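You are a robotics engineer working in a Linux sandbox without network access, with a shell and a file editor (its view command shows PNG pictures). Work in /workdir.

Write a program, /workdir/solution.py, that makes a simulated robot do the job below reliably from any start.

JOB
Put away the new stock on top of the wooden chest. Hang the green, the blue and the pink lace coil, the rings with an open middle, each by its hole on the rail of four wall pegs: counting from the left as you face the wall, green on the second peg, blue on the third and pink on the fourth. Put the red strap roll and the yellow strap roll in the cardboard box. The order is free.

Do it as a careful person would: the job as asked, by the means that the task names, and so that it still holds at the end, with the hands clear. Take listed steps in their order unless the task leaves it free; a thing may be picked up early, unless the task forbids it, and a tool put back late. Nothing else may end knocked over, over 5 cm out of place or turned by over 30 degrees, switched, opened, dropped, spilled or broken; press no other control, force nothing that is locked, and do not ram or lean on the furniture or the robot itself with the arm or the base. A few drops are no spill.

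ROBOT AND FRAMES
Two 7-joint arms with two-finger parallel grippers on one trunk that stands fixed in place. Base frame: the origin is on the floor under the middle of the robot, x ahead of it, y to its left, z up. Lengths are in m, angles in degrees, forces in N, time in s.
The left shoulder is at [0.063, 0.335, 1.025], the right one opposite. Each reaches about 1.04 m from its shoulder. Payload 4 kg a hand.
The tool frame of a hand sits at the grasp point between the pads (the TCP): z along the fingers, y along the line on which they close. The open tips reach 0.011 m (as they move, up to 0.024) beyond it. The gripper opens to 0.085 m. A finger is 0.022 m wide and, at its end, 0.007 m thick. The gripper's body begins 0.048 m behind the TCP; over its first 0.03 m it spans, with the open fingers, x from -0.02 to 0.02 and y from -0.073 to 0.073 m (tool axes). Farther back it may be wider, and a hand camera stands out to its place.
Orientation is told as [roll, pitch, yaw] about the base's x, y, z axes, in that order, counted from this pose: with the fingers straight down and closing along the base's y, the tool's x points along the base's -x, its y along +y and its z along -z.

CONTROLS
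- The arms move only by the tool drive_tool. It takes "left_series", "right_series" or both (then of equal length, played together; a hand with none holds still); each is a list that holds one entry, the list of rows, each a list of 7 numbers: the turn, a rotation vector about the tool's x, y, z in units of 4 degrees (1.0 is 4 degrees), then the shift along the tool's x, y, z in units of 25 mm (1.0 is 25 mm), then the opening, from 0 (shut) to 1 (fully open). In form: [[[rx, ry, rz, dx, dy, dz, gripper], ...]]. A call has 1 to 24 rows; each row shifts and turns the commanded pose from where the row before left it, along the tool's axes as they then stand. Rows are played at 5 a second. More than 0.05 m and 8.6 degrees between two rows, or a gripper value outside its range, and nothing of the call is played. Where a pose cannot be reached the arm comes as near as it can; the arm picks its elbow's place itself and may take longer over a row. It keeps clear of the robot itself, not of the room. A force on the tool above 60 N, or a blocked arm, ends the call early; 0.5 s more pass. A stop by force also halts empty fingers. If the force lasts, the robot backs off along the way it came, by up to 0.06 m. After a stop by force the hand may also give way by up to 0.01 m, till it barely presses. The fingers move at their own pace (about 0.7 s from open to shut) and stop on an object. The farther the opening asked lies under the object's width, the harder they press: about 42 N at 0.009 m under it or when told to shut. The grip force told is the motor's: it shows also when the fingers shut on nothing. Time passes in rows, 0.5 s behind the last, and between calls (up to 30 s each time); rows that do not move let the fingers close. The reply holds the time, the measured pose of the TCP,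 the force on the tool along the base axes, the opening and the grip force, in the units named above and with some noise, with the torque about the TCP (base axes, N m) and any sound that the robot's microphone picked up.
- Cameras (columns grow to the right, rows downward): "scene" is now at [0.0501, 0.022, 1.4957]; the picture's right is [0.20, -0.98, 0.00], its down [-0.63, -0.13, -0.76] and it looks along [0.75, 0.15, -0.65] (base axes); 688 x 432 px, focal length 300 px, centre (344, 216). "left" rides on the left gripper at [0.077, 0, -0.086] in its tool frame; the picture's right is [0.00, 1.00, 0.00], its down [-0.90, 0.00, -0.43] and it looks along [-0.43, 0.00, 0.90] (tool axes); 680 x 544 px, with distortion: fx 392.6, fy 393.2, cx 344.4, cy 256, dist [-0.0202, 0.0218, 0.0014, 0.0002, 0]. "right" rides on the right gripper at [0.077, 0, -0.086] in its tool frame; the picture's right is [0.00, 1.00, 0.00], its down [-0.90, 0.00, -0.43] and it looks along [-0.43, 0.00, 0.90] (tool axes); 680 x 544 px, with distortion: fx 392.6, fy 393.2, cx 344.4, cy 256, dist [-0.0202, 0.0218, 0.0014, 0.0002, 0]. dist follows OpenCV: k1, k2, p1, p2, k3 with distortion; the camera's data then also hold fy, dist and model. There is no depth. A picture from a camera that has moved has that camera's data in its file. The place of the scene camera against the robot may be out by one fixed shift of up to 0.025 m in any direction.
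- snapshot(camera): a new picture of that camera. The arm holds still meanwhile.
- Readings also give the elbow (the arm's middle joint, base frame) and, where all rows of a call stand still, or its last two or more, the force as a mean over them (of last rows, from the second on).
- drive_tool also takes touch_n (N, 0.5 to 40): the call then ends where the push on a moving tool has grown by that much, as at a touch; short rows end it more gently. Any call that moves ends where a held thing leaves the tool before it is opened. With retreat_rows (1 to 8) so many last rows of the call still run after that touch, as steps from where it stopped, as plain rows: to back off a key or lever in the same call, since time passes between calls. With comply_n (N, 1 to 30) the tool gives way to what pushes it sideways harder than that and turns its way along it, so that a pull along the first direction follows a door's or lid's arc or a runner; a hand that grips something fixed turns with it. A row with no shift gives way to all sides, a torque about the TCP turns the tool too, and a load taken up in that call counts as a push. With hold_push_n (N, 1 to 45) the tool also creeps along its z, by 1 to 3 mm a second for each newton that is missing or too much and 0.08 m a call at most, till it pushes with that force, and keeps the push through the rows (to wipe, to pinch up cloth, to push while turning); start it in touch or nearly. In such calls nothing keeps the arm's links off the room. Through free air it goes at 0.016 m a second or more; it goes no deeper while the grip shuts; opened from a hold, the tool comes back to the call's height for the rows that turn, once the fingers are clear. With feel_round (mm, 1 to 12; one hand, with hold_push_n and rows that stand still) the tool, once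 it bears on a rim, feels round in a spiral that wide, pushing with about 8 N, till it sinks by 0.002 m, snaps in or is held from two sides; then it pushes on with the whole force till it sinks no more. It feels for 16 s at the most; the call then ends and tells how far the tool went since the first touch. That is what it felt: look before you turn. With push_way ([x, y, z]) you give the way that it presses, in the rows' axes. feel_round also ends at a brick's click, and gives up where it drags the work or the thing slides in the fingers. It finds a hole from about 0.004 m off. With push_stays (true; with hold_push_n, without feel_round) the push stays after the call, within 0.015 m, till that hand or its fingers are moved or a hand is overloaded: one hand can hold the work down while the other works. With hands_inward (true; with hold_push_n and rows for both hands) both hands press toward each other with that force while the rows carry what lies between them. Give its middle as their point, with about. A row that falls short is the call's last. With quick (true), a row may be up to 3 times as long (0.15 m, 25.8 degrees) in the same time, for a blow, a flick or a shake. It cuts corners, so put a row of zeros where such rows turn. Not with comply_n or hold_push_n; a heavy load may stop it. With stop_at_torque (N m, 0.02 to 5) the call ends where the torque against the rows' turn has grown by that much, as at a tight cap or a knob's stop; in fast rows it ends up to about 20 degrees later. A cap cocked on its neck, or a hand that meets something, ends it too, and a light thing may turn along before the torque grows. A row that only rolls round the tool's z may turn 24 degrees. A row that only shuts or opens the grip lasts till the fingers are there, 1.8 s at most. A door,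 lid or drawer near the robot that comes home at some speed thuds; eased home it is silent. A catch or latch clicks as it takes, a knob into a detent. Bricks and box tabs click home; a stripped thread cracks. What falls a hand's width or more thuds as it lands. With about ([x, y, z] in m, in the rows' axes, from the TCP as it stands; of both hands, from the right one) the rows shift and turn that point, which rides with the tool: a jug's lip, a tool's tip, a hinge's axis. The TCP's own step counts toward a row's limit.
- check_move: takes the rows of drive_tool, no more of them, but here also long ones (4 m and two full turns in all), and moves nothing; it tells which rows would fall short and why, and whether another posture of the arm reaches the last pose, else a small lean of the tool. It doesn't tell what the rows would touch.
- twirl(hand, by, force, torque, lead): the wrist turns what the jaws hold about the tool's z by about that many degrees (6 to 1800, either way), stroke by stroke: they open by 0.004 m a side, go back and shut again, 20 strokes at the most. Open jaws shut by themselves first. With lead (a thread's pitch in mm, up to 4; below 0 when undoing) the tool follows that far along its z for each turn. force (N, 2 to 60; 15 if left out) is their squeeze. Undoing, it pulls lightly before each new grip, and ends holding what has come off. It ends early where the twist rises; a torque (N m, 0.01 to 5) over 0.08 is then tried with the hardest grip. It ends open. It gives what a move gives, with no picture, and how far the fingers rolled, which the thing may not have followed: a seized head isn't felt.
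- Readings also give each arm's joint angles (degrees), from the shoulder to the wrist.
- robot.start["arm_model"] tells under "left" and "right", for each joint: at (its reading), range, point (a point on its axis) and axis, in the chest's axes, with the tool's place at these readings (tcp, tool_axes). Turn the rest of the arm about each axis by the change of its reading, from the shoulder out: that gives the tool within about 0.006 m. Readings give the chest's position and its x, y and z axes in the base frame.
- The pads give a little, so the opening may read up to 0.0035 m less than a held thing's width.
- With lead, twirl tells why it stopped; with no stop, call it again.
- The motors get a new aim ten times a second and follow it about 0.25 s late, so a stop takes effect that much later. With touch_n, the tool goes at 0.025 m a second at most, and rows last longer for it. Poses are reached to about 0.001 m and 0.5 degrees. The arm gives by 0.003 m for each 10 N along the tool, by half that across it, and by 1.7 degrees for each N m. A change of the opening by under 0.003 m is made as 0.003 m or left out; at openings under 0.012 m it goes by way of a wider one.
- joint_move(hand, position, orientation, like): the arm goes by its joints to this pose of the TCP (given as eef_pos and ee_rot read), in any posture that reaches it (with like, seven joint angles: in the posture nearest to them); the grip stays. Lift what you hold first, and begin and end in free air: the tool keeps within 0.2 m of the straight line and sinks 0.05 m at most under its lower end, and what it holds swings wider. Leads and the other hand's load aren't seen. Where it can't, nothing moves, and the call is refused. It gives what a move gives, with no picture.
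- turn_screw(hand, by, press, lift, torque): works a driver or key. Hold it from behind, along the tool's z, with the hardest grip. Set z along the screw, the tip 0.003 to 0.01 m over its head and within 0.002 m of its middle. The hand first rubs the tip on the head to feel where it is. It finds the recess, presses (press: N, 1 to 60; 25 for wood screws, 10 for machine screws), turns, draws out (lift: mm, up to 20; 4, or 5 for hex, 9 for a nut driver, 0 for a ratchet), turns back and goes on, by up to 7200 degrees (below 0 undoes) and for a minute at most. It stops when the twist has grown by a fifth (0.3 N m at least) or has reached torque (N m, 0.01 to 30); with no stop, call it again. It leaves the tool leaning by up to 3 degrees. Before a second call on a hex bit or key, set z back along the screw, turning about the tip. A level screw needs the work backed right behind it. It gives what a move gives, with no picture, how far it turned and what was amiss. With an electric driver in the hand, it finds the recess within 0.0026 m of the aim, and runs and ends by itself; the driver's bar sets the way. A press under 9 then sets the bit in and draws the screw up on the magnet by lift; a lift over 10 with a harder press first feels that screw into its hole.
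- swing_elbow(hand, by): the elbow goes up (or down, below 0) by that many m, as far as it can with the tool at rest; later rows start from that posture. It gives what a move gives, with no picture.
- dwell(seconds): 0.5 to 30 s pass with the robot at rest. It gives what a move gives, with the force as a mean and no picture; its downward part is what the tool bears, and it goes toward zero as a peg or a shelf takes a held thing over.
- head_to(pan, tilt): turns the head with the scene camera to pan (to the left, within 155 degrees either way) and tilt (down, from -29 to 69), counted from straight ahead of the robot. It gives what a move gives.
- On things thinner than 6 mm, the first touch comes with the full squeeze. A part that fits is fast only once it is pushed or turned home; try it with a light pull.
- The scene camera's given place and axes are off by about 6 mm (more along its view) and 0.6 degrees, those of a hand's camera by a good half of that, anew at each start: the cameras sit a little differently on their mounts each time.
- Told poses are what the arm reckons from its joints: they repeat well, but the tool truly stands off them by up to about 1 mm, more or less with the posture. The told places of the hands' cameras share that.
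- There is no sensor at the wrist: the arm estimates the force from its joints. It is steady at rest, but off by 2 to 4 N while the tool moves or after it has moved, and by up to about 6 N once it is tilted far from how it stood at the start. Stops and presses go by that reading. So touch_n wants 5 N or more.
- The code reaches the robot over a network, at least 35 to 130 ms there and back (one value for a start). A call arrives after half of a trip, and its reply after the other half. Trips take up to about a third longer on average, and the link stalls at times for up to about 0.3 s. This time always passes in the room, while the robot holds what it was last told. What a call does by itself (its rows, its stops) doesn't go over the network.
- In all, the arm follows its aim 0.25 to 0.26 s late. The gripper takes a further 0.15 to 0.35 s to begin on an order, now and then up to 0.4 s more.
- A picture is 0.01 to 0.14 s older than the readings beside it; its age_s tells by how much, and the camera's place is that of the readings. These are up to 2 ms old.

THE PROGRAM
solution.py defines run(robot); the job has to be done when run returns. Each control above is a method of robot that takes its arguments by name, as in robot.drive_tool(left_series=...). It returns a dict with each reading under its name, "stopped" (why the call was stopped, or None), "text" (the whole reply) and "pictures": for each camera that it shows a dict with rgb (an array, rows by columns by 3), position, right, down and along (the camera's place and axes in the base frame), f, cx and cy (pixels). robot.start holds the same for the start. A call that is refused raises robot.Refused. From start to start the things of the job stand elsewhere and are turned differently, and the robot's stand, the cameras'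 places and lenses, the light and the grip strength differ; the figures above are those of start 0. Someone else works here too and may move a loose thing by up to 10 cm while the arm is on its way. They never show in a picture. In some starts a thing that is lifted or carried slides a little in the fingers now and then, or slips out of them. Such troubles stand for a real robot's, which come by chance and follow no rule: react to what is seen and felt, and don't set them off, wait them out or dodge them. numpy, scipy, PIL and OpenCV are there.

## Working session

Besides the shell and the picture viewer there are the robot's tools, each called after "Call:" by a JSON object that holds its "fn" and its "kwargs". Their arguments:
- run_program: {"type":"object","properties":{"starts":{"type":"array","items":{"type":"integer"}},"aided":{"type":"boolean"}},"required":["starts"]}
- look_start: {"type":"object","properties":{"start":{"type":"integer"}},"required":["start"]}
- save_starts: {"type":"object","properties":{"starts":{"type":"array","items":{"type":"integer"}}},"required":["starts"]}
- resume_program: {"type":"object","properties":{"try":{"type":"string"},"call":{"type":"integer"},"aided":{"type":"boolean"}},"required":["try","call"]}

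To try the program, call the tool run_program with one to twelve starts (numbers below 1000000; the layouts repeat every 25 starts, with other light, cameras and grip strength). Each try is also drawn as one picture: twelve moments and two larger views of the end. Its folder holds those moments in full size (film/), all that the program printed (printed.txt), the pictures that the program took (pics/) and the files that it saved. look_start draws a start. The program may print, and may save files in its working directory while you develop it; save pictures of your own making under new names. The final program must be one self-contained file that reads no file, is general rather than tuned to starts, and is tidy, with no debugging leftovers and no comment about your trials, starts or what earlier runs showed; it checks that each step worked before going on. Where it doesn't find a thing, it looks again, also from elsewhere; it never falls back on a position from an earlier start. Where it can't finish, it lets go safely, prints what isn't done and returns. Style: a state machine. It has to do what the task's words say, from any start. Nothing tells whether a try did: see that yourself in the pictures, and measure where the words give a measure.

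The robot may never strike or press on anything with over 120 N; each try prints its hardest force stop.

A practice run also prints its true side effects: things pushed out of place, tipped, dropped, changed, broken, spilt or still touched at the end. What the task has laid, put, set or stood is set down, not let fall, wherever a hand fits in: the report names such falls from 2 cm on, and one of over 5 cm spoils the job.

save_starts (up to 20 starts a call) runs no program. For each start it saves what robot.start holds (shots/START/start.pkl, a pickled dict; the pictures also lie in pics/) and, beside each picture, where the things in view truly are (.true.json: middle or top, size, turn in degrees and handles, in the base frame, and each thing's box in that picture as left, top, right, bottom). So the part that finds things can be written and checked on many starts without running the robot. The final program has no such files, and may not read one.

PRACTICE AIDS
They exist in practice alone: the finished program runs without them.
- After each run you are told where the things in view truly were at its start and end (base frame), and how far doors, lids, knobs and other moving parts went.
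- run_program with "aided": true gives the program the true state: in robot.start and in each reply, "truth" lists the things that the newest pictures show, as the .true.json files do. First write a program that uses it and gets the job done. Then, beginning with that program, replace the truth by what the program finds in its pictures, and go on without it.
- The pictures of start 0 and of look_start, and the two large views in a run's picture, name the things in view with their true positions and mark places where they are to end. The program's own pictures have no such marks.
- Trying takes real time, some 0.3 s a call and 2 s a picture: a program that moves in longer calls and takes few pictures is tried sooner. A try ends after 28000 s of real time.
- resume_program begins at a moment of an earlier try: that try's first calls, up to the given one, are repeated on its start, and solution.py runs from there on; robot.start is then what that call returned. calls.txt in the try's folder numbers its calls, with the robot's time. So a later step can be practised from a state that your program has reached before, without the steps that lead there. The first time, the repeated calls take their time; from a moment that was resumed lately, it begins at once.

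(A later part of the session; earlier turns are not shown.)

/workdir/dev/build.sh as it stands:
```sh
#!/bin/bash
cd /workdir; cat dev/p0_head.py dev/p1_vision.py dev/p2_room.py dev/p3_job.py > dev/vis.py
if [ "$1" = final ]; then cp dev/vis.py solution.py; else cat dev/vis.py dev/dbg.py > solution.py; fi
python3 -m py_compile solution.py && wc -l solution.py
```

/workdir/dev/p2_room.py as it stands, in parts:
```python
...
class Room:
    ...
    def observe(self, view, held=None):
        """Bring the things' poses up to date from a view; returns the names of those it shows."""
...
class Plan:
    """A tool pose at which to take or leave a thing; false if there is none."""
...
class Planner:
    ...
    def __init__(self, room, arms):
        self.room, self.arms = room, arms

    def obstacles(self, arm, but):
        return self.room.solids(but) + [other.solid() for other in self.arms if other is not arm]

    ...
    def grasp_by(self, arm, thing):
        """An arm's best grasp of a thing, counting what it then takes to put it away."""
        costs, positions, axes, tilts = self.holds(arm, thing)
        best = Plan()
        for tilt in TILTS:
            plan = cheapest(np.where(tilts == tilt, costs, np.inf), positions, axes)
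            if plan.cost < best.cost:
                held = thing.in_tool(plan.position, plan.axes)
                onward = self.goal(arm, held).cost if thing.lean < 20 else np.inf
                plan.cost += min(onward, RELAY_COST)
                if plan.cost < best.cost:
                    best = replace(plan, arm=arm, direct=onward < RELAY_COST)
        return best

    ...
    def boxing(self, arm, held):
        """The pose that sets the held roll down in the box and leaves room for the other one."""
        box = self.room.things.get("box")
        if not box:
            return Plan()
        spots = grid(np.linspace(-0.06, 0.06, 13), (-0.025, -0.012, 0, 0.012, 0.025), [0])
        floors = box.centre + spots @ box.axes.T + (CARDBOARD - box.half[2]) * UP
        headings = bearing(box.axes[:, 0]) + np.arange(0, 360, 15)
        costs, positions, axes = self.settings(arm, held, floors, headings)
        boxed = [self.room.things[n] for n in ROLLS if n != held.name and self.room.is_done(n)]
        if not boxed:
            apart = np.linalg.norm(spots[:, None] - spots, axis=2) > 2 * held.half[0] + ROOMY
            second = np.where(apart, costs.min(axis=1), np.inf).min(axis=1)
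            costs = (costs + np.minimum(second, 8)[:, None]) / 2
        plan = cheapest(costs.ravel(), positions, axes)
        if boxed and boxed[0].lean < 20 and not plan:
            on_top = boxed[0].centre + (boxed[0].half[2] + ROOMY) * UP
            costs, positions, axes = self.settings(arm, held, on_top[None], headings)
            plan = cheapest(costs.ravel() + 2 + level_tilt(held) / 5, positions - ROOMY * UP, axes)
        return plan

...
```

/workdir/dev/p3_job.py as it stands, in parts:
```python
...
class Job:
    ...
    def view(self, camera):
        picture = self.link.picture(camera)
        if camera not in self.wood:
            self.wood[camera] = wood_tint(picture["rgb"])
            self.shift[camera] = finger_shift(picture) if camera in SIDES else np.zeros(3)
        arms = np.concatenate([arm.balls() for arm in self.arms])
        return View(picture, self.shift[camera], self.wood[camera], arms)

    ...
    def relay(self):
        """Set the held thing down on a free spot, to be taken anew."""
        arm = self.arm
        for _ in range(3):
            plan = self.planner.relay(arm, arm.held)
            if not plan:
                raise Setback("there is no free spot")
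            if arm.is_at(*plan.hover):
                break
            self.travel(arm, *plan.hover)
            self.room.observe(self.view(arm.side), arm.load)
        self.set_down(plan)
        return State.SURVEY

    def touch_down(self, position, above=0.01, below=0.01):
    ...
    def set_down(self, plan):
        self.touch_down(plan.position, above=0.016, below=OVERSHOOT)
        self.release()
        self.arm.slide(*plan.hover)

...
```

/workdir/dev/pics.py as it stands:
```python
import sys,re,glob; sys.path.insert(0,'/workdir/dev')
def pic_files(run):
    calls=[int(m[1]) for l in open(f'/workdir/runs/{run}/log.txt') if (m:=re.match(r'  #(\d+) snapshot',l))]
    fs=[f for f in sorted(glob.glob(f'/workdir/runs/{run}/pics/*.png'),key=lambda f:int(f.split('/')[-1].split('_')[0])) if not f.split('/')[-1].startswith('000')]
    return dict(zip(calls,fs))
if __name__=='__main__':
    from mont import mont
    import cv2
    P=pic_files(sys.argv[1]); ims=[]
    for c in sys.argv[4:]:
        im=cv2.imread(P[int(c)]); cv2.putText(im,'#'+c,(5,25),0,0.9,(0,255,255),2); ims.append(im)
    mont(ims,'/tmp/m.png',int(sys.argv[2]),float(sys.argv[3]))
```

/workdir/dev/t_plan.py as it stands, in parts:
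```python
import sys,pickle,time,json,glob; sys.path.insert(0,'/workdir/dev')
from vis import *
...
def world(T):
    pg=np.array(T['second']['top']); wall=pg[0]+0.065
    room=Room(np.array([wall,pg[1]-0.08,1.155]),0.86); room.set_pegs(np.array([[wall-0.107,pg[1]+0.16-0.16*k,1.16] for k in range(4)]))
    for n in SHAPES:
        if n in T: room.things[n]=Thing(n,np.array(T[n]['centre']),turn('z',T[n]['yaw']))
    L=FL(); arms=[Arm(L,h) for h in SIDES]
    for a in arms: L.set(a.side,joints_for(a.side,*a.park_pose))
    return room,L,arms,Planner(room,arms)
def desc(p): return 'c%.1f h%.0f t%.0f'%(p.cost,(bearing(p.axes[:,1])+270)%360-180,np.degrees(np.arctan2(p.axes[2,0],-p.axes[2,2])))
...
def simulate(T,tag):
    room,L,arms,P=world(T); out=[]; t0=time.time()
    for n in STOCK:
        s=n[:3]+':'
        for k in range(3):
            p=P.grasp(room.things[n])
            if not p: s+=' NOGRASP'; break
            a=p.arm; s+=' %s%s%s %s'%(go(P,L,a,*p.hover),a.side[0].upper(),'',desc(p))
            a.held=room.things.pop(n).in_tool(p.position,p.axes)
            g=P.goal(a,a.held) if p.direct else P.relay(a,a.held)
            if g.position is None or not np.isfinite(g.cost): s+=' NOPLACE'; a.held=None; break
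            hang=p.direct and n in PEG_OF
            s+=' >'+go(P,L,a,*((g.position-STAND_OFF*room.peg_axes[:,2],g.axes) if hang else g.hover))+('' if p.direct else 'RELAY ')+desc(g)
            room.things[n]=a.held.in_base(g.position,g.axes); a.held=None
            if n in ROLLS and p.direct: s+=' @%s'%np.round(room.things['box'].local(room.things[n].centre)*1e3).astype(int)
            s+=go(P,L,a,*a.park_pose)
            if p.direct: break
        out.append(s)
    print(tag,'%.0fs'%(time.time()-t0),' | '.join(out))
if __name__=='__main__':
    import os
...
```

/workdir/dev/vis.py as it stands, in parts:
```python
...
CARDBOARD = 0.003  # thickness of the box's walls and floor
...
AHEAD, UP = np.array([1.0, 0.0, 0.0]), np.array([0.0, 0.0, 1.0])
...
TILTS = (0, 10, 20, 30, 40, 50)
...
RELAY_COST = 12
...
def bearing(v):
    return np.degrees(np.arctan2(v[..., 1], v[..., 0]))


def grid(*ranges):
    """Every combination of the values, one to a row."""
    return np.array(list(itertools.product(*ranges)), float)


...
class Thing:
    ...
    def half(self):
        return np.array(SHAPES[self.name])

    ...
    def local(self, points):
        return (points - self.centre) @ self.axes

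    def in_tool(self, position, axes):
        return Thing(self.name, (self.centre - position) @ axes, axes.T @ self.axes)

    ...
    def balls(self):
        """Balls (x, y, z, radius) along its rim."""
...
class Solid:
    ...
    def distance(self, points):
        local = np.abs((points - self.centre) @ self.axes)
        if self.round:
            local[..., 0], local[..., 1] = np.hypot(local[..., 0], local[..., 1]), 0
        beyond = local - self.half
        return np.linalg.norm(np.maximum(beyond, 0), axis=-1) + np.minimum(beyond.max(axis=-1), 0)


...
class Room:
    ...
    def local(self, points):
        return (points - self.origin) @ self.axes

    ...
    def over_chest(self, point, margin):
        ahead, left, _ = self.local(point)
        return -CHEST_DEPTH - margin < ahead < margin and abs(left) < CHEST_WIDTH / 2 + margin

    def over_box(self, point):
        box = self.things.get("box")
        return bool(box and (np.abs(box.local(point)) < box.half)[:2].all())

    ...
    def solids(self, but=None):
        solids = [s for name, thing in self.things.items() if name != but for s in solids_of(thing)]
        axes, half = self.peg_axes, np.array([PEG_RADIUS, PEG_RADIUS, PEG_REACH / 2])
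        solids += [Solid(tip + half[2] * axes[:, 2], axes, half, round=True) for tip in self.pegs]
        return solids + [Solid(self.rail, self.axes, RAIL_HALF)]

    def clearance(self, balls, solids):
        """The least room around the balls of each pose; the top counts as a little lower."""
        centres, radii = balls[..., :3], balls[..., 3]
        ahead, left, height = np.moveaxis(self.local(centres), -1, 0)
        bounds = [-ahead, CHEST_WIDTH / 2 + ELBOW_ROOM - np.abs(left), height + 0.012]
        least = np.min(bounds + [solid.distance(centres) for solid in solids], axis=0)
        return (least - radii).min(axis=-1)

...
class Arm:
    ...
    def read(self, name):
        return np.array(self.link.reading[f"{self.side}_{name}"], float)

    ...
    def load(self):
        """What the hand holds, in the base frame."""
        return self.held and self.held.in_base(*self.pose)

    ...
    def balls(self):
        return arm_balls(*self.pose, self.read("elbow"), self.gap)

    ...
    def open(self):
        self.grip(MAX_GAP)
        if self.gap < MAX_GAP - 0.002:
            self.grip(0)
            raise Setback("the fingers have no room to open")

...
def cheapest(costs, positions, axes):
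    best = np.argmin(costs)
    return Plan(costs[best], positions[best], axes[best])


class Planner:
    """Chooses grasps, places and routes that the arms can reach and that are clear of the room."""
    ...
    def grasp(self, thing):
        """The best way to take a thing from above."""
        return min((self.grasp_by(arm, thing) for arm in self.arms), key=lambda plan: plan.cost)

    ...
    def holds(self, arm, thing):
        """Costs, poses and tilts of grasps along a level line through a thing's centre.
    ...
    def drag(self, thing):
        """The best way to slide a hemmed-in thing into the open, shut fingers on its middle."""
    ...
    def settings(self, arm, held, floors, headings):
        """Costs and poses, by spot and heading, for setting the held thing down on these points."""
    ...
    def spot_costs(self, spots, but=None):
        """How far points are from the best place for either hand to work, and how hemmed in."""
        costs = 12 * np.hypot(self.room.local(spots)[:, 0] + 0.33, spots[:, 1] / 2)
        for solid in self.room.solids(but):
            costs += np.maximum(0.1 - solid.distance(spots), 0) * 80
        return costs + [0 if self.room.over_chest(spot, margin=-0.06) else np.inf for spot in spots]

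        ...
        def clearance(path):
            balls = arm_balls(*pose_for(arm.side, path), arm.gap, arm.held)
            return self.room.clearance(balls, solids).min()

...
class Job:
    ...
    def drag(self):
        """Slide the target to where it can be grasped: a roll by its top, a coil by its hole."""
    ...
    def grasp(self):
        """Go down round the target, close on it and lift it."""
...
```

```bash
cd /workdir; python3 - <<'EOF'
def sub(path, old, new):
    s = open(path).read()
    assert s.count(old) == 1, (path, old, s.count(old))
    open(path, "w").write(s.replace(old, new))
sub("dev/p2_room.py",
'''        """How far points are from the best place for either hand to work, and how hemmed in."""
        costs = 12 * np.hypot(self.room.local(spots)[:, 0] + 0.33, spots[:, 1] / 2)
''',
'''        """How far points are from the place that both hands reach best, and how hemmed in."""
        costs = 100 * ((self.room.local(spots)[:, 0] + 0.33) ** 2 + spots[:, 1] ** 2)
''')
EOF
dev/build.sh
cat > dev/t_rand.py <<'EOF'
import sys; sys.path.insert(0,'/workdir/dev')
from t_plan import *
import vis
Ts=pickle.load(open('/workdir/dev/truths.pkl','rb'))
def rand(seed):
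    g=np.random.default_rng(seed)
    wall=g.choice([0.9,0.95,1.0]); mid=g.choice([-0.04,0.01])
    while True:
        T={'second':{'top':[wall-0.065,mid+0.08,1.162]}}
        def put(n,x,y,z): T[n]={'centre':[wall+g.uniform(*x),mid+g.uniform(*y),z],'yaw':g.uniform(0,360)}
        put('green',(-0.41,-0.34),(0.08,0.2),0.871); put('blue',(-0.41,-0.33),(-0.11,0.05),0.871); put('pink',(-0.41,-0.34),(-0.28,-0.11),0.871)
        put('red',(-0.33,-0.04),(-0.12,0.33),0.869); put('yellow',(-0.3,-0.04),(-0.33,0.12),0.869); put('box',(-0.33,-0.11),(0.17,0.34),0.885)
        T['purple']={'centre':[wall-g.uniform(0.19,0.27),mid-0.22,0.866],'yaw':0}
        room,L,arms,P=world(T); ok=True
        for n,t in room.things.items():
            if room.clearance(t.balls(),room.solids(but=n))<(0.0 if n=='box' else 0.008) or room.local(t.balls()[:,:3])[:,0].max()>-0.003: ok=False
            if n!='box' and room.over_box(t.centre): ok=False
        if ok: return T
if __name__=='__main__':
    if sys.argv[1]=='old':
        def spot_costs(self, spots, but=None):
            costs = 12 * np.hypot(self.room.local(spots)[:, 0] + 0.33, spots[:, 1] / 2)
            for solid in self.room.solids(but):
                costs += np.maximum(0.1 - solid.distance(spots), 0) * 80
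            return costs + [0 if self.room.over_chest(spot, margin=-0.06) else np.inf for spot in spots]
        Planner.spot_costs=spot_costs
    for s in range(int(sys.argv[2]),int(sys.argv[3])): simulate(rand(s),s); sys.stdout.flush()
EOF
export OMP_NUM_THREADS=1 OPENBLAS_NUM_THREADS=1
timeout 560 python3 dev/t_rand.py old 0 120 > /tmp/old.txt 2>&1 & timeout 560 python3 dev/t_rand.py new 0 120 > /tmp/new.txt 2>&1; wait
for f in /tmp/old.txt /tmp/new.txt; do echo $f; wc -l < $f; grep -c NOGRASP $f; grep -c NOPLACE $f; grep -c NOROUTE $f; grep -E "RELAY[^|]*RELAY" $f | cut -c1-260; done
```

```text
1714 solution.py
/tmp/old.txt
120
1
0
0
100 4s red: L c12.4 h-20 t50 >c7.2 h8 t50 @[ 20   0 -13] | yel: R c15.5 h20 t30 >RELAY c1.7 h15 t30 R c14.8 h15 t20 >RELAY c1.7 h15 t20 R c14.8 h15 t20 >RELAY c1.7 h15 t20 | gre: L c2.6 h10 t0 >c1.1 h0 t82 | blu: R c5.0 h95 t10 >c0.7 h0 t92 | pin: R c2.9 h65 t
/tmp/new.txt
120
1
0
0
100 4s red: L c12.4 h-20 t50 >c7.2 h8 t50 @[ 20   0 -13] | yel: R c15.5 h20 t30 >RELAY c2.1 h30 t30 L c15.2 h-15 t30 >RELAY c2.0 h-15 t30 L c15.2 h-15 t30 >RELAY c2.0 h-15 t30 | gre: L c2.6 h10 t0 >c1.1 h0 t82 | blu: R c5.0 h95 t10 >c0.7 h0 t92 | pin: R c2.9 h
```

```bash
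cd /workdir; grep NOGRASP /tmp/new.txt | cut -c1-300; grep -c RELAY /tmp/old.txt /tmp/new.txt;  grep -E "> ?(\[via.\])?c([89]|1[0-9])\." /tmp/new.txt | cut -c1-170; python3 - <<'EOF'
import sys; sys.path.insert(0,'/workdir/dev')
from t_rand import *
for s in (100,):
    T=rand(s); print(s,{k:(np.round(v.get('centre',v.get('top')),3).tolist(),round(v.get('yaw',0))) for k,v in T.items()})
EOF
```

```text
4 2s red: NOGRASP | yel: L c5.2 h-15 t30 >c2.2 h0 t30 @[-50 -12 -13] | gre: L c3.0 h-80 t0 >c1.1 h0 t82 | blu: R c3.7 h-45 t0 >c1.7 h0 t82 | pin: R c2.3 h-10 t0 >c1.0 h0 t82
/tmp/old.txt:24
/tmp/new.txt:24
5 2s red: L c7.8 h-15 t30 >c4.7 h-49 t30 @[-20 -12 -13] | yel: L c11.8 h-15 t30 >c8.4 h-34 t30 @[-20 -12   5] | gre: L c2.9 h50 t0 >c1.1 h0 t82 | blu: L c4.2 h-35 t0 >c2.
10 2s red: L c9.1 h-20 t40 >c5.1 h44 t40 @[-20 -25 -13] | yel: L c15.7 h-10 t40 >[via1]c11.8 h44 t40 @[-20 -25   5] | gre: L c3.1 h-75 t0 >c1.1 h0 t82 | blu: R c3.9 h-30 
23 5s red: L c3.4 h-15 t20 >c0.7 h-35 t20 @[-50  12 -13] | yel: [via1]R c15.2 h10 t40 >c11.5 h40 t40 @[-50  12   5] | gre: L c2.0 h-25 t0 >c0.7 h0 t82 | blu: R c3.6 h-65 
27 4s red: L c2.9 h-15 t10 >c0.7 h29 t10 @[-30 -25 -13] | yel: R c14.1 h10 t40 >c10.4 h44 t40 @[-30 -25   5] | gre: L c2.4 h-60 t0 >c0.7 h0 t82 | blu: R c2.9 h5 t0 >c1.3 
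29 3s red: L c3.9 h-50 t20 >c0.7 h-53 t20 @[-50  12 -13] | yel: R c16.0 h15 t40 >c10.1 h37 t40 @[-50  12   5] | gre: L c4.9 h60 t0 >c1.4 h0 t82 | blu: R c3.4 h-50 t0 >c1.
32 3s red: L c7.5 h-15 t30 >[via1]c4.1 h-30 t30 @[-10  12 -13] | yel: R c15.2 h10 t30 >RELAY c1.1 h15 t30 L c13.1 h-20 t30 >c9.9 h0 t30 @[-10  12   5] | gre: L c3.5 h-90 
33 3s red: L c7.6 h-20 t30 >c4.1 h-36 t30 @[  0  12 -13] | yel: R c14.4 h0 t20 >RELAY c2.1 h0 t20 L c11.6 h-20 t30 >c8.1 h-21 t30 @[ 0 12  5] | gre: L c3.5 h-85 t0 >c1.4 
61 3s red: L c4.3 h-15 t30 >c1.1 h101 t30 @[-30  25 -13] | yel: R c14.7 h0 t40 >c11.1 h56 t40 @[-30  25   5] | gre: L c2.7 h-35 t0 >c1.1 h0 t82 | blu: R c3.7 h70 t0 >c1.1
68 2s red: L c7.6 h-15 t40 >c3.7 h98 t40 @[-20 -12 -13] | yel: R c13.9 h0 t40 >c10.3 h38 t40 @[-20 -12   5] | gre: L c2.8 h-35 t0 >c1.1 h0 t82 | blu: R c3.0 h65 t0 >c1.1 
83 2s red: L c5.0 h-10 t30 >c1.7 h-29 t30 @[-50  12 -13] | yel: L c14.3 h-30 t40 >c10.2 h-14 t40 @[-50  12   5] | gre: L c3.3 h-65 t0 >c1.4 h0 t82 | blu: R c3.1 h-35 t0 >
89 3s red: L c4.1 h-5 t20 >c1.4 h-43 t20 @[-30 -12 -13] | yel: R c16.0 h15 t40 >c10.2 h32 t40 @[-30 -12   5] | gre: L c3.1 h-35 t0 >c1.1 h0 t82 | blu: R c3.8 h65 t0 >c1.7
103 4s red: L c3.6 h-30 t20 >c0.4 h-61 t20 @[-40 -12 -13] | yel: R c11.5 h10 t30 >c8.2 h14 t30 @[-40 -12   5] | gre: L c5.0 h35 t0 >c1.1 h0 t82 | blu: R c3.6 h75 t0 >c1.1
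100 {'second': ([0.935, 0.09, 1.162], 0), 'green': ([0.632, 0.125, 0.871], 15), 'blue': ([0.668, -0.005, 0.871], 284), 'pink': ([0.654, -0.153, 0.871], 68), 'red': ([0.955, 0.018, 0.869], 227), 'yellow': ([0.851, -0.05, 0.869], 193), 'box': ([0.889, 0.265, 0.885], 278), 'purple': ([0.77, -0.21, 0.866], 0)}
```

```bash
cd /workdir; python3 - <<'EOF'
def sub(path, old, new):
    s = open(path).read()
    assert s.count(old) == 1, (path, old, s.count(old))
    open(path, "w").write(s.replace(old, new))
sub("dev/p2_room.py",
'''        self.room, self.arms = room, arms

    def obstacles''',
'''        self.room, self.arms = room, arms
        self.relays = Counter()  # how often each thing has been set down to be taken anew

    def obstacles''')
sub("dev/p2_room.py",
'''        best = Plan()
        for tilt in TILTS:
''',
'''        best, relay_cost = Plan(), RELAY_COST * (1 + self.relays[thing.name])
        for tilt in TILTS:
''')
sub("dev/p2_room.py",
'''                plan.cost += min(onward, RELAY_COST)
                if plan.cost < best.cost:
                    best = replace(plan, arm=arm, direct=onward < RELAY_COST)
''',
'''                plan.cost += min(onward, relay_cost)
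                if plan.cost < best.cost:
                    best = replace(plan, arm=arm, direct=onward < relay_cost)
''')
sub("dev/p2_room.py",
'''        """The pose that sets the held roll down in the box and leaves room for the other one."""
''',
'''        """The pose that sets the held roll down in the box and leaves room for the other one.

        It goes on top of the other one only if a new grasp hasn't opened a place beside it.
        """
''')
sub("dev/p2_room.py",
'''        if boxed and boxed[0].lean < 20 and not plan:
''',
'''        if not plan and boxed and boxed[0].lean < 20 and self.relays[held.name]:
''')
sub("dev/p3_job.py",
'''            self.room.observe(self.view(arm.side), arm.load)
        self.set_down(plan)
''',
'''            self.room.observe(self.view(arm.side), arm.load)
        self.planner.relays[arm.held.name] += 1
        self.set_down(plan)
''')
sub("dev/t_plan.py",
"""            if p.direct: break
""",
"""            if p.direct: break
            P.relays[n]+=1
""")
EOF
dev/build.sh
export OMP_NUM_THREADS=1 OPENBLAS_NUM_THREADS=1
timeout 570 python3 dev/t_rand.py new 0 130 > /tmp/a.txt 2>&1 & timeout 570 python3 dev/t_rand.py new 130 260 > /tmp/b.txt 2>&1; wait
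cat /tmp/a.txt /tmp/b.txt > /tmp/new.txt; f=/tmp/new.txt; wc -l < $f; grep -c NOGRASP $f; grep -c NOPLACE $f; grep -c NOROUTE $f; grep -c RELAY $f; echo loops; grep -E "RELAY[^|]*RELAY" $f | cut -c1-260;  echo stacks; grep -E "  5\] |  5\]\[" $f | cut -c1-150; grep -E "NO(GRASP|PLACE|ROUTE)" $f | cut -c1-200
```

```text
1719 solution.py
260
3
0
0
74
loops
stacks
5 3s red: L c7.8 h-15 t30 >c4.7 h-49 t30 @[-20 -12 -13] | yel: R c15.2 h15 t30 >RELAY c1.1 h15 t30 L c11.8 h-20 t30 >c8.3 h-34 t30 @[-20 -12   5] | gr
32 4s red: L c7.5 h-15 t30 >[via1]c4.1 h-30 t30 @[-10  12 -13] | yel: R c15.2 h10 t30 >RELAY c1.1 h15 t30 L c13.1 h-20 t30 >c9.9 h0 t30 @[-10  12   5]
33 4s red: L c7.6 h-20 t30 >c4.1 h-36 t30 @[  0  12 -13] | yel: R c14.4 h0 t20 >RELAY c2.1 h0 t20 L c11.6 h-20 t30 >c8.1 h-21 t30 @[ 0 12  5] | gre: L
100 2s red: L c12.4 h-20 t50 >c7.2 h8 t50 @[ 20   0 -13] | yel: R c15.5 h20 t30 >RELAY c2.1 h30 t30 L c17.4 h35 t50 >c12.2 h-7 t50 @[20  0  5] | gre: 
246 5s red: R c8.7 h10 t40 >c5.0 h27 t40 @[-10   0 -13] | yel: R c14.7 h15 t20 >RELAY c1.9 h15 t20 L c10.9 h-35 t20 >c6.1 h-18 t20 @[-10   0   5] | gr
4 2s red: NOGRASP | yel: L c5.2 h-15 t30 >c2.2 h0 t30 @[-50 -12 -13] | gre: L c3.0 h-80 t0 >c1.1 h0 t82 | blu: R c3.7 h-45 t0 >c1.7 h0 t82 | pin: R c2.3 h-10 t0 >c1.0 h0 t82
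171 2s red: NOGRASP | yel: L c3.7 h-15 t30 >c0.4 h31 t30 @[-50  12 -13] | gre: L c3.5 h55 t0 >c1.4 h0 t82 | blu: R c3.5 h70 t0 >c1.3 h0 t82 | pin: R c2.6 h-60 t0 >c0.8 h0 t82
181 2s red: NOGRASP | yel: L c5.3 h-10 t30 >c2.2 h26 t30 @[-40 -12 -13] | gre: L c3.0 h-70 t0 >c1.1 h0 t82 | blu: R c3.7 h60 t0 >c1.7 h0 t82 | pin: R c2.7 h60 t0 >c1.0 h0 t82
```

```bash
cd /workdir; python3 - <<'EOF'
import sys; sys.path.insert(0,'/workdir/dev')
from t_rand import *
for s in (4,171,181):
    T=rand(s); room,L,arms,P=world(T)
    print(s,{k:(np.round(v.get('centre',v.get('top')),3).tolist(),round(v.get('yaw',0))) for k,v in T.items() if k in('second','red','box','yellow')})
    for k in range(4):
        g=P.grasp(room.things['red'])
        if g: print('  grasp',desc(g)); break
        d=P.drag(room.things['red'])
        if not d: print('  NODRAG'); break
        print('  drag',d.arm.side,desc(d),d.pull); room.things['red'].centre+=d.pull
EOF
cat dev/sab_drag.py
```

```text
4 {'second': ([0.935, 0.09, 1.162], 0), 'red': ([0.926, 0.062, 0.869], 266), 'yellow': ([0.711, 0.092, 0.869], 193), 'box': ([0.85, 0.227, 0.885], 135)}
  drag right c5.9 h30 t50 [-0.104 -0.06   0.   ]
  grasp c5.6 h-15 t30
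171 {'second': ([0.935, 0.04, 1.162], 0), 'red': ([0.944, 0.156, 0.869], 105), 'yellow': ([0.816, 0.012, 0.869], 89), 'box': ([0.839, 0.242, 0.885], 256)}
  NODRAG
181 {'second': ([0.935, 0.09, 1.162], 0), 'red': ([0.914, 0.164, 0.869], 291), 'yellow': ([0.808, 0.098, 0.869], 83), 'box': ([0.862, 0.306, 0.885], 56)}
  drag left c7.0 h-15 t40 [-0.   -0.12  0.  ]
  grasp c7.8 h-20 t40

# ===== sabotage: first a drag of each thing, then tilted grasps of the coils
_g, _d = Planner.grasp, Planner.drag
_DRAGGED = set(); _ALL = TILTS
def _sg(self, thing):
    global TILTS
    if thing.name not in _DRAGGED: return Plan()
    TILTS = {"green": (30,), "blue": (40,), "pink": (50,)}.get(thing.name, _ALL) if _JOB[0].tries[thing.name] < 4 else _ALL
    try: return _g(self, thing)
    finally: TILTS = _ALL
def _sd(self, thing):
    global TILTS
    TILTS = {"blue": (30,), "pink": (50,)}.get(thing.name, _ALL)
    try: return _d(self, thing)
    finally: TILTS = _ALL
Planner.grasp, Planner.drag = _sg, _sd
_jd = Job.drag
def _sjd(self):
    _JOB[0] = self; _DRAGGED.add(self.target); return _jd(self)
Job.drag = _sjd
```

Call:
{"fn": "run_program", "kwargs": {"starts": [38,39,131,135,63,64], "aided": true}}

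```text
start 38: the program ran to its end; ended at 316 s after 139 calls; force stops 0; side effects: none; picture: runs/030_start38/film.png
truly, at the start (base frame, m): lace coil middle [0.597, -0.063, 0.871], turned -131.0 degrees; third coil peg top [0.885, -0.07, 1.162], turned -90.0 degrees; lace coil middle [0.605, 0.106, 0.871], turned -100.0 degrees; second coil peg top [0.885, 0.09, 1.162], turned -90.0 degrees; lace coil middle [0.566, -0.243, 0.871], turned -35.0 degrees; fourth coil peg top [0.885, -0.23, 1.162], turned -90.0 degrees; wide strap roll middle [0.712, 0.027, 0.869], turned -98.0 degrees; order box middle [0.767, 0.279, 0.885], turned -24.0 degrees; wide strap roll middle [0.727, -0.316, 0.869], turned -39.0 degrees
truly, at the end (base frame, m): lace coil middle [0.879, -0.07, 1.146], turned -43.0 degrees; third coil peg top [0.885, -0.07, 1.162], turned -90.0 degrees; lace coil middle [0.878, 0.09, 1.146], turned 36.0 degrees; second coil peg top [0.885, 0.09, 1.162], turned -90.0 degrees; lace coil middle [0.88, -0.23, 1.144], turned 11.0 degrees; fourth coil peg top [0.885, -0.23, 1.162], turned -90.0 degrees; wide strap roll middle [0.824, 0.266, 0.873], turned -87.0 degrees; order box middle [0.767, 0.279, 0.885], turned -24.0 degrees; wide strap roll middle [0.744, 0.301, 0.873], turned -8.0 degrees; small spray bottle middle [0.05, -0.55, 0.872], turned 0.0 degrees; narrow strap roll middle [0.693, -0.21, 0.866], turned 78.0 degrees
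truly, parts that move: top stock chest drawer slides from 0 (shut) to 343 (open) mm: 0 at the start, 0 to 0 on the way, 0 at the end; second stock chest drawer slides from 0 (shut) to 343 (open) mm: 0 at the start, 0 to 0 on the way, 0 at the end; bench power switch turns from -14 (shut) to 14 (open) degrees: -14 at the start, -14 to -14 on the way, -14 at the end

start 39: the program ran to its end; ended at 357 s after 156 calls; force stops 0; side effects: none; picture: runs/030_start39/film.png
truly, at the start (base frame, m): lace coil middle [0.628, -0.053, 0.871], turned -7.0 degrees; third coil peg top [0.935, -0.12, 1.162], turned -90.0 degrees; lace coil middle [0.629, 0.071, 0.871], turned -93.0 degrees; second coil peg top [0.935, 0.04, 1.162], turned -90.0 degrees; lace coil middle [0.588, -0.223, 0.871], turned -144.0 degrees; fourth coil peg top [0.935, -0.28, 1.162], turned -90.0 degrees; wide strap roll middle [0.956, 0.033, 0.869], turned -45.0 degrees; order box middle [0.86, 0.195, 0.885], turned 8.0 degrees; wide strap roll middle [0.957, -0.252, 0.869], turned -103.0 degrees
truly, at the end (base frame, m): lace coil middle [0.933, -0.119, 1.143], turned 104.0 degrees; third coil peg top [0.935, -0.12, 1.162], turned -90.0 degrees; lace coil middle [0.926, 0.04, 1.143], turned 31.0 degrees; second coil peg top [0.935, 0.04, 1.162], turned -90.0 degrees; lace coil middle [0.934, -0.281, 1.144], turned 8.0 degrees; fourth coil peg top [0.935, -0.28, 1.162], turned -90.0 degrees; wide strap roll middle [0.862, 0.182, 0.873], turned -81.0 degrees; order box middle [0.86, 0.195, 0.885], turned 8.0 degrees; wide strap roll middle [0.862, 0.182, 0.891], turned -140.0 degrees; small spray bottle middle [0.1, -0.6, 0.872], turned 0.0 degrees
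truly, parts that move: top stock chest drawer slides from 0 (shut) to 343 (open) mm: 0 at the start, 0 to 0 on the way, 0 at the end; second stock chest drawer slides from 0 (shut) to 343 (open) mm: 0 at the start, 0 to 0 on the way, 0 at the end; bench power switch turns from -14 (shut) to 14 (open) degrees: -14 at the start, -14 to -14 on the way, -14 at the end

start 131: the program ran to its end; ended at 329 s after 145 calls; force stops 0; side effects: none; picture: runs/030_start131/film.png
truly, at the start (base frame, m): lace coil middle [0.55, -0.055, 0.871], turned 180.0 degrees; third coil peg top [0.885, -0.12, 1.162], turned -90.0 degrees; lace coil middle [0.551, 0.047, 0.871], turned 36.0 degrees; second coil peg top [0.885, 0.04, 1.162], turned -90.0 degrees; lace coil middle [0.54, -0.222, 0.871], turned 104.0 degrees; fourth coil peg top [0.885, -0.28, 1.162], turned -90.0 degrees; wide strap roll middle [0.657, -0.142, 0.869], turned -69.0 degrees; order box middle [0.626, 0.262, 0.885], turned 47.0 degrees; wide strap roll middle [0.868, -0.254, 0.869], turned -155.0 degrees
truly, at the end (base frame, m): lace coil middle [0.885, -0.12, 1.145], turned -173.0 degrees; third coil peg top [0.885, -0.12, 1.162], turned -90.0 degrees; lace coil middle [0.884, 0.04, 1.142], turned 18.0 degrees; second coil peg top [0.885, 0.04, 1.162], turned -90.0 degrees; lace coil middle [0.889, -0.28, 1.144], turned 130.0 degrees; fourth coil peg top [0.885, -0.28, 1.162], turned -90.0 degrees; wide strap roll middle [0.61, 0.225, 0.873], turned -132.0 degrees; order box middle [0.626, 0.262, 0.885], turned 47.0 degrees; wide strap roll middle [0.672, 0.29, 0.873], turned -118.0 degrees; narrow strap roll middle [0.688, -0.26, 0.866], turned 78.0 degrees
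truly, parts that move: top stock chest drawer slides from 0 (shut) to 343 (open) mm: 0 at the start, 0 to 0 on the way, 0 at the end; second stock chest drawer slides from 0 (shut) to 343 (open) mm: 0 at the start, 0 to 0 on the way, 0 at the end; bench power switch turns from -14 (shut) to 14 (open) degrees: -14 at the start, -14 to -14 on the way, -14 at the end

start 135: the program ran to its end; ended at 318 s after 138 calls; force stops 0; side effects: none; picture: runs/030_start135/film.png
truly, at the start (base frame, m): lace coil middle [0.605, -0.054, 0.871], turned -171.0 degrees; third coil peg top [0.935, -0.07, 1.162], turned -90.0 degrees; lace coil middle [0.638, 0.195, 0.871], turned -160.0 degrees; second coil peg top [0.935, 0.09, 1.162], turned -90.0 degrees; lace coil middle [0.619, -0.191, 0.871], turned -34.0 degrees; fourth coil peg top [0.935, -0.23, 1.162], turned -90.0 degrees; wide strap roll middle [0.677, 0.336, 0.869], turned -77.0 degrees; order box middle [0.863, 0.306, 0.885], turned -8.0 degrees; wide strap roll middle [0.814, -0.012, 0.869], turned -98.0 degrees
truly, at the end (base frame, m): lace coil middle [0.934, -0.07, 1.145], turned -39.0 degrees; third coil peg top [0.935, -0.07, 1.162], turned -90.0 degrees; lace coil middle [0.933, 0.09, 1.147], turned -79.0 degrees; second coil peg top [0.935, 0.09, 1.162], turned -90.0 degrees; lace coil middle [0.935, -0.23, 1.143], turned 28.0 degrees; fourth coil peg top [0.935, -0.23, 1.162], turned -90.0 degrees; wide strap roll middle [0.856, 0.32, 0.873], turned -40.0 degrees; order box middle [0.863, 0.306, 0.885], turned -8.0 degrees; wide strap roll middle [0.856, 0.322, 0.891], turned -42.0 degrees; small spray bottle middle [0.1, -0.55, 0.872], turned 0.0 degrees
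truly, parts that move: top stock chest drawer slides from 0 (shut) to 343 (open) mm: 0 at the start, 0 to 0 on the way, 0 at the end; second stock chest drawer slides from 0 (shut) to 343 (open) mm: 0 at the start, 0 to 0 on the way, 0 at the end

start 63: the program ran to its end; ended at 313 s after 140 calls; force stops 0; side effects: none; picture: runs/030_start63/film.png
truly, at the start (base frame, m): lace coil middle [0.597, -0.063, 0.871], turned -131.0 degrees; third coil peg top [0.885, -0.07, 1.162], turned -90.0 degrees; lace coil middle [0.605, 0.106, 0.871], turned -100.0 degrees; second coil peg top [0.885, 0.09, 1.162], turned -90.0 degrees; lace coil middle [0.566, -0.243, 0.871], turned -35.0 degrees; fourth coil peg top [0.885, -0.23, 1.162], turned -90.0 degrees; wide strap roll middle [0.712, 0.027, 0.869], turned -98.0 degrees; order box middle [0.767, 0.279, 0.885], turned -24.0 degrees; wide strap roll middle [0.727, -0.316, 0.869], turned -39.0 degrees
truly, at the end (base frame, m): lace coil middle [0.883, -0.07, 1.145], turned -80.0 degrees; third coil peg top [0.885, -0.07, 1.162], turned -90.0 degrees; lace coil middle [0.882, 0.09, 1.143], turned 16.0 degrees; second coil peg top [0.885, 0.09, 1.162], turned -90.0 degrees; lace coil middle [0.896, -0.23, 1.142], turned 133.0 degrees; fourth coil peg top [0.885, -0.23, 1.162], turned -90.0 degrees; wide strap roll middle [0.828, 0.268, 0.873], turned -86.0 degrees; order box middle [0.767, 0.279, 0.885], turned -24.0 degrees; wide strap roll middle [0.747, 0.302, 0.873], turned -8.0 degrees; small spray bottle middle [0.05, -0.55, 0.872], turned 0.0 degrees; narrow strap roll middle [0.693, -0.21, 0.866], turned 78.0 degrees
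truly, parts that move: top stock chest drawer slides from 0 (shut) to 343 (open) mm: 0 at the start, 0 to 0 on the way, 0 at the end; second stock chest drawer slides from 0 (shut) to 343 (open) mm: 0 at the start, 0 to 0 on the way, 0 at the end; bench power switch turns from -14 (shut) to 14 (open) degrees: -14 at the start, -14 to -14 on the way, -14 at the end

start 64: the program ran to its end; ended at 408 s after 179 calls; force stops 0; side effects: none; picture: runs/030_start64/film.png
truly, at the start (base frame, m): lace coil middle [0.628, -0.053, 0.871], turned -7.0 degrees; third coil peg top [0.935, -0.12, 1.162], turned -90.0 degrees; lace coil middle [0.629, 0.071, 0.871], turned -93.0 degrees; second coil peg top [0.935, 0.04, 1.162], turned -90.0 degrees; lace coil middle [0.588, -0.223, 0.871], turned -144.0 degrees; fourth coil peg top [0.935, -0.28, 1.162], turned -90.0 degrees; wide strap roll middle [0.956, 0.033, 0.869], turned -45.0 degrees; order box middle [0.86, 0.195, 0.885], turned 8.0 degrees; wide strap roll middle [0.957, -0.252, 0.869], turned -103.0 degrees
truly, at the end (base frame, m): lace coil middle [0.937, -0.119, 1.142], turned 147.0 degrees; third coil peg top [0.935, -0.12, 1.162], turned -90.0 degrees; lace coil middle [0.934, 0.04, 1.142], turned 29.0 degrees; second coil peg top [0.935, 0.04, 1.162], turned -90.0 degrees; lace coil middle [0.937, -0.281, 1.144], turned -9.0 degrees; fourth coil peg top [0.935, -0.28, 1.162], turned -90.0 degrees; wide strap roll middle [0.854, 0.183, 0.873], turned -82.0 degrees; order box middle [0.86, 0.195, 0.885], turned 8.0 degrees; wide strap roll middle [0.854, 0.181, 0.891], turned -140.0 degrees; small spray bottle middle [0.1, -0.6, 0.872], turned 0.0 degrees
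truly, parts that move: top stock chest drawer slides from 0 (shut) to 343 (open) mm: 0 at the start, 0 to 0 on the way, 0 at the end; second stock chest drawer slides from 0 (shut) to 343 (open) mm: 0 at the start, 0 to 0 on the way, 0 at the end; bench power switch turns from -14 (shut) to 14 (open) degrees: -14 at the start, -14 to -14 on the way, -14 at the end
GRASP: the fingers met something on the way down
Not done: the red strap roll
```

```bash
cd /workdir; grep -n -E "^==|seen red|SETBACK|plan " runs/030_start64/log.txt | cut -c1-200 | sed -n 8,140p | awk '{print}' | grep -v "plan hanging" | tail -95
```

```text
60:== CHOOSE None call 29
61:== AIM red call 29
62:      plan grasp cost 17.4 left [0.958  0.0358 0.8816] heading -15 tilt 50 pull None direct False (0.2s)
65:      seen red [0.9575 0.0349 0.869 ] yaw 180 lean 0 mf 0.3 dbt 3.6 *  | true [0.956, 0.033, 0.869] yaw 135 tilt 0 err [ 1.5  1.9 -0. ]
66:      plan grasp cost 14.8 left [0.9543 0.0358 0.8816] heading -15 tilt 50 pull None direct False (0.2s)
69:      seen red [0.9572 0.0349 0.8691] yaw 180 lean 0 mf 0.4 dbt 3.7 *  | true [0.956, 0.033, 0.869] yaw 135 tilt 0 err [1.2 1.9 0.1]
70:== GRASP red call 33
76:== RELAY red call 37
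77:      plan relay cost 2.1  [ 0.7722 -0.069   0.8807] heading -30 tilt 50 pull None direct True (0.2s)
82:      plan relay cost 2.0  [ 0.7722 -0.069   0.8807] heading -30 tilt 50 pull None direct True (0.2s)
88:== SURVEY red call 44
92:      seen red [ 0.7742 -0.0714  0.8695] yaw 165 lean 0 mf 0.0 dbt 4.0 (kept)  | true [0.773, -0.073, 0.869] yaw 121 tilt 0 err [1.2 1.6 0.5]
98:== CHOOSE red call 46
99:== AIM red call 46
100:      plan grasp cost 7.6 left [ 0.7751 -0.0717  0.882 ] heading -15 tilt 30 pull None direct True (0.6s)
103:      seen red [ 0.7749 -0.0717  0.8689] yaw 180 lean 0 mf 0.2 dbt 3.1 *  | true [0.773, -0.073, 0.869] yaw 121 tilt 0 err [ 1.9  1.3 -0.1]
104:      plan grasp cost 5.7 left [ 0.7759 -0.0719  0.882 ] heading -15 tilt 30 pull None direct True (0.6s)
107:      seen red [ 0.7751 -0.0719  0.869 ] yaw 180 lean 0 mf 0.2 dbt 3.1 *  | true [0.773, -0.073, 0.869] yaw 121 tilt 0 err [ 2.1  1.1 -0. ]
108:== GRASP red call 50
114:== BOX red call 54
115:      plan boxing cost 4.1  [0.8551 0.1837 0.8849] heading -37 tilt 30 pull None direct True (0.3s)
127:      seen red [0.855  0.1839 0.8724] yaw 180 lean 0 mf 0.3 dbt 3.2 *  | true [0.853, 0.183, 0.873] yaw 98 tilt 0 err [ 2.   0.9 -0.6]
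128:== SURVEY red call 62
132:      seen red [0.855  0.1839 0.8724] yaw 180 lean 0 mf 0.3 dbt 3.2 (kept)  | true [0.853, 0.183, 0.873] yaw 98 tilt 0 err [ 2.   0.9 -0.6]
138:== CHOOSE red call 64
139:== AIM yellow call 64
140:      plan grasp cost 16.4 right [ 0.9579 -0.2507  0.8816] heading 5 tilt 50 pull None direct False (0.1s)
144:      plan grasp cost 14.3 right [ 0.9563 -0.2527  0.8816] heading 5 tilt 50 pull None direct False (0.1s)
148:== GRASP yellow call 68
154:== RELAY yellow call 72
155:      plan relay cost 2.2  [ 0.7732 -0.0096  0.8824] heading -30 tilt 50 pull None direct True (0.3s)
159:      plan relay cost 2.0  [ 0.7732 -0.0096  0.8824] heading -30 tilt 50 pull None direct True (0.7s)
165:== SURVEY yellow call 80
169:      seen red [0.855  0.1839 0.8724] yaw 180 lean 0 mf 0.3 dbt 3.2 (kept)  | true [0.853, 0.183, 0.873] yaw 98 tilt 0 err [ 2.   0.9 -0.6]
175:== CHOOSE yellow call 82
176:== AIM yellow call 82
177:      plan grasp cost 11.4 left [ 0.7752 -0.0107  0.882 ] heading -20 tilt 30 pull None direct True (0.9s)
181:      plan grasp cost 9.5 left [ 0.7759 -0.0091  0.882 ] heading -20 tilt 30 pull None direct True (0.7s)
185:== GRASP yellow call 86
191:== BOX yellow call 90
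192:      plan boxing cost 8.0  [0.8574 0.183  0.9041] heading -22 tilt 30 pull None direct True (0.2s)
205:== SURVEY yellow call 98
214:== CHOOSE yellow call 100
215:== AIM green call 100
216:      plan grasp cost 3.8 left [0.6341 0.0703 0.8766] heading 260 tilt 0 pull None direct True (0.4s)
220:      plan grasp cost 1.9 left [0.6291 0.071  0.8766] heading -90 tilt 0 pull None direct True (0.4s)
224:== GRASP green call 104
230:== HANG green call 108
244:== SURVEY green call 117
253:== CHOOSE green call 119
254:== AIM blue call 119
255:      plan grasp cost 2.8 right [ 0.6274 -0.0543  0.8746] heading -10 tilt 0 pull None direct True (0.3s)
259:      plan grasp cost 1.5 right [ 0.6291 -0.0541  0.8746] heading -10 tilt 0 pull None direct True (0.2s)
262:      seen red [ 0.5903 -0.2232  0.8686] yaw 180 lean 0 mf 1.0 dbt 8.4 *  | true [0.588, -0.223, 0.871] yaw 36 tilt 0 err [ 2.3 -0.2 -2.4]
264:== GRASP blue call 123
266:!! SETBACK GRASP the fingers met something on the way down
267:== RECOVER blue call 124
271:== SURVEY blue call 127
280:== CHOOSE blue call 129
281:== AIM blue call 129
282:      plan grasp cost 3.9 right [0.6499 0.0126 0.8763] heading -10 tilt 10 pull None direct True (0.3s)
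286:      plan grasp cost 2.0 right [0.6443 0.0116 0.8746] heading -10 tilt 0 pull None direct True (0.3s)
290:== GRASP blue call 133
296:== HANG blue call 137
310:== SURVEY blue call 146
319:== CHOOSE blue call 148
320:== AIM pink call 148
321:      plan grasp cost 6.1 right [ 0.5908 -0.2236  0.8739] heading 30 tilt 0 pull None direct True (0.2s)
325:      plan grasp cost 5.0 right [ 0.5886 -0.224   0.8739] heading 35 tilt 0 pull None direct True (0.2s)
329:== GRASP pink call 152
335:== HANG pink call 156
348:== SURVEY pink call 164
357:== CHOOSE pink call 166
358:== SEARCH pink call 166
365:== CHOOSE pink call 169
366:== SEARCH pink call 169
374:== CHOOSE pink call 172
375:== SEARCH pink call 172
381:== CHOOSE pink call 175
382:== SEARCH pink call 175
389:== CHOOSE pink call 178
390:== FINISH pink call 178
```

```bash
cd /workdir; cat > dev/t_far.py <<'EOF'
import sys; sys.path.insert(0,'/workdir/dev')
from t_plan import *
def case(wall,mid,box,yaw):
    T={'second':{'top':[wall-0.065,mid+0.08,1.162]},'box':{'centre':box,'yaw':yaw},'red':{'centre':[wall-0.33,0,0.869],'yaw':0}}
    room,L,arms,P=world(T); b=room.things['box']; red=room.things['red']
    print('case',box,yaw)
    for arm in arms:
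        costs,positions,axes,tilts=P.holds(arm,red)
        for tilt in TILTS:
            p=cheapest(np.where(tilts==tilt,costs,np.inf),positions,axes)
            if not p: continue
            held=red.in_tool(p.position,p.axes)
            spots=grid(np.linspace(-0.06,0.06,13),(-0.025,-0.012,0,0.012,0.025),[0])
            floors=b.centre+spots@b.axes.T+(CARDBOARD-b.half[2])*UP
            c,_,_=P.settings(arm,held,floors,bearing(b.axes[:,0])+np.arange(0,360,15))
            c=c.min(1).reshape(13,5).min(1)
            if np.isfinite(c).any(): print(' ',arm.side,tilt,np.round(c,1))
case(1.0,-0.04,[0.86,0.195,0.885],8)
case(1.0,0.01,[0.863,0.306,0.885],-8)
case(1.0,0.01,[0.889,0.265,0.885],278)
case(1.0,0.01,[0.84,0.347,0.885],0)
EOF
python3 dev/t_far.py
```

```text
case [0.86, 0.195, 0.885] 8
  left 20 [4.9 3.9 1.8 2.7 6.9 inf inf inf inf inf inf inf inf]
  left 30 [inf inf 3.3 2.3 0.4 0.4 0.4 1.2 2.4 3.5 inf inf inf]
  left 40 [inf inf inf inf 3.5 2.2 2.2 2.1 2.9 3.3 3.3 3.3 5. ]
case [0.863, 0.306, 0.885] -8
  left 20 [4.8 3.9 1.8 2.3 3.5 6.5 inf inf inf inf inf inf inf]
  left 30 [inf inf 3.4 2.4 0.5 0.5 1.2 2.3 2.6 3.8 inf inf inf]
  left 40 [inf inf inf inf 3.6 2.3 3.2 3.5 3.5 3.4 4.  6.  inf]
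case [0.889, 0.265, 0.885] 278
  left 30 [inf inf 5.5 0.3 0.1 0.1 0.1 0.1 0.1 0.2 2.8 4.4 inf]
  left 40 [inf 3.4 3.6 1.9 0.9 1.  1.  1.  1.  1.5 1.7 2.  4.1]
  left 50 [inf inf inf inf 6.6 6.5 6.5 6.5 6.4 inf inf inf inf]
case [0.84, 0.347, 0.885] 0
  left 10 [3.1 3.7 5.  inf inf inf inf inf inf inf inf inf inf]
  left 20 [4.8 4.  1.9 0.7 1.7 2.3 3.5 5.9 inf inf inf inf inf]
  left 30 [inf inf 3.5 2.5 0.6 0.6 0.6 0.8 2.  2.4 2.9 4.2 inf]
  left 40 [inf inf inf inf 3.7 2.4 2.4 3.4 3.6 3.6 3.5 4.  5.7]
```

```bash
cd /workdir; sed -n 254,266p runs/030_start64/log.txt | cut -c1-200; python3 dev/pics.py 030_start64 2 1 121 123; cat dev/t_obs.py | head -50
```

```text
== AIM blue call 119
      plan grasp cost 2.8 right [ 0.6274 -0.0543  0.8746] heading -10 tilt 0 pull None direct True (0.3s)
  #120 275.9 drive r p [0.6271, -0.0541, 0.9546] rpy [0.0, -0.1, 169.8] q [23, 49, -6, 47, 4, 83, -38] F [-0.1, 1.4, 0.3] gap 0.0849 
  #121 snapshot {'camera': 'right'}
      seen blue [ 0.6291 -0.0541  0.8702] yaw 173 lean 0 mf 0.4 dbt 3.2 *  | true [0.628, -0.053, 0.871] yaw 173 tilt 0 err [ 1.1 -1.1 -0.8]
      plan grasp cost 1.5 right [ 0.6291 -0.0541  0.8746] heading -10 tilt 0 pull None direct True (0.2s)
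  #122 277.8 drive r p [0.6295, -0.0544, 0.9547] rpy [-0.2, 0.0, 169.9] q [23, 49, -6, 46, 4, 83, -38] F [-0.9, 0.7, 0.0] gap 0.0849 
  #123 snapshot {'camera': 'right'}
      seen red [ 0.5903 -0.2232  0.8686] yaw 180 lean 0 mf 1.0 dbt 8.4 *  | true [0.588, -0.223, 0.871] yaw 36 tilt 0 err [ 2.3 -0.2 -2.4]
      seen blue [ 0.6287 -0.0543  0.8703] yaw 173 lean 0 mf 0.3 dbt 3.1 *  | true [0.628, -0.053, 0.871] yaw 173 tilt 0 err [ 0.7 -1.3 -0.7]
== GRASP blue call 123
  #124 282.8 drive r p [0.6306, -0.0507, 0.8902] rpy [-0.7, 0.4, 170.6] q [23, 51, -6, 54, 4, 73, -37] F [-1.8, 0.7, 1.9] gap 0.0852 stopped in row 17 (right hand): the force on the tool changed by as
!! SETBACK GRASP the fingers met something on the way down
# replay Room.observe over a run's snapshots and compare with the logged truth
from replay import *; from vis import *; import time
np.set_printoptions(precision=3,suppress=True,linewidth=200)
run=sys.argv[1]; a,b=(int(x) for x in sys.argv[2:4]); only=sys.argv[4:]
C=contexts(run); jobs=sorted(glob.glob(f'/workdir/runs/{run}/job_*.pkl')); j=pickle.load(open([x for x in jobs if int(x[-7:-4])<=a][-1],'rb'))
room=Room(j['rail'],j['origin'][2]); room.axes=j['axes']; room.pegs=j['pegs']; room.things={k:Thing(**v) for k,v in j['things'].items()}
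n=0; tgt=None; held={}; TR={}
for l in open(f'/workdir/runs/{run}/log.txt'):
    m=re.match(r'  #(\d+)',l)
    if m: n=int(m[1])
    if l.startswith('=='): st,tgt=l.split()[1:3]
    if m: held[n]=(st,tgt)
    m=re.match(r' +seen (\w+) .*true (\[.*?\]) yaw (\d+) tilt (\w+)',l)
    if m: TR[n,m[1]]=m.groups()[1:]
for n,c in C.items():
    if not a<=n<=b: continue
    st,tgt=held[n]
    if st=='GRASP': room.things.pop(tgt,None); continue
    if st=='HANG': continue
    before=dict(room.things); t0=time.time(); v=view(c); seen=room.observe(v,Thing(tgt,np.array([0,0,0.006]),np.eye(3)).in_base(c['arms'][c['cam']][0],c['arms'][c['cam']][1]@turn('y',-np.degrees(np.arctan2(c['arms'][c['cam']][1][2,0],-c['arms'][c['cam']][1][2,2])))) if st in('BOX','RELAY') and c['cam']!='scene' else None)
    print('#%d %s %s %s %.1fs'%(n,c['cam'],st,tgt,time.time()-t0))
    for k in SHAPES:
        if k in seen and (not only or k in only):
            t=room.things[k]
            if before.get(k) is not t: print('    %s %s yaw %.0f lean %.0f mf %.1f dbt %.1f'%(k,t.centre,bearing(t.axes[:,0])%180,t.lean,t.misfit*1e3,t.doubt*1e3),TR.get((n,k),''))
```

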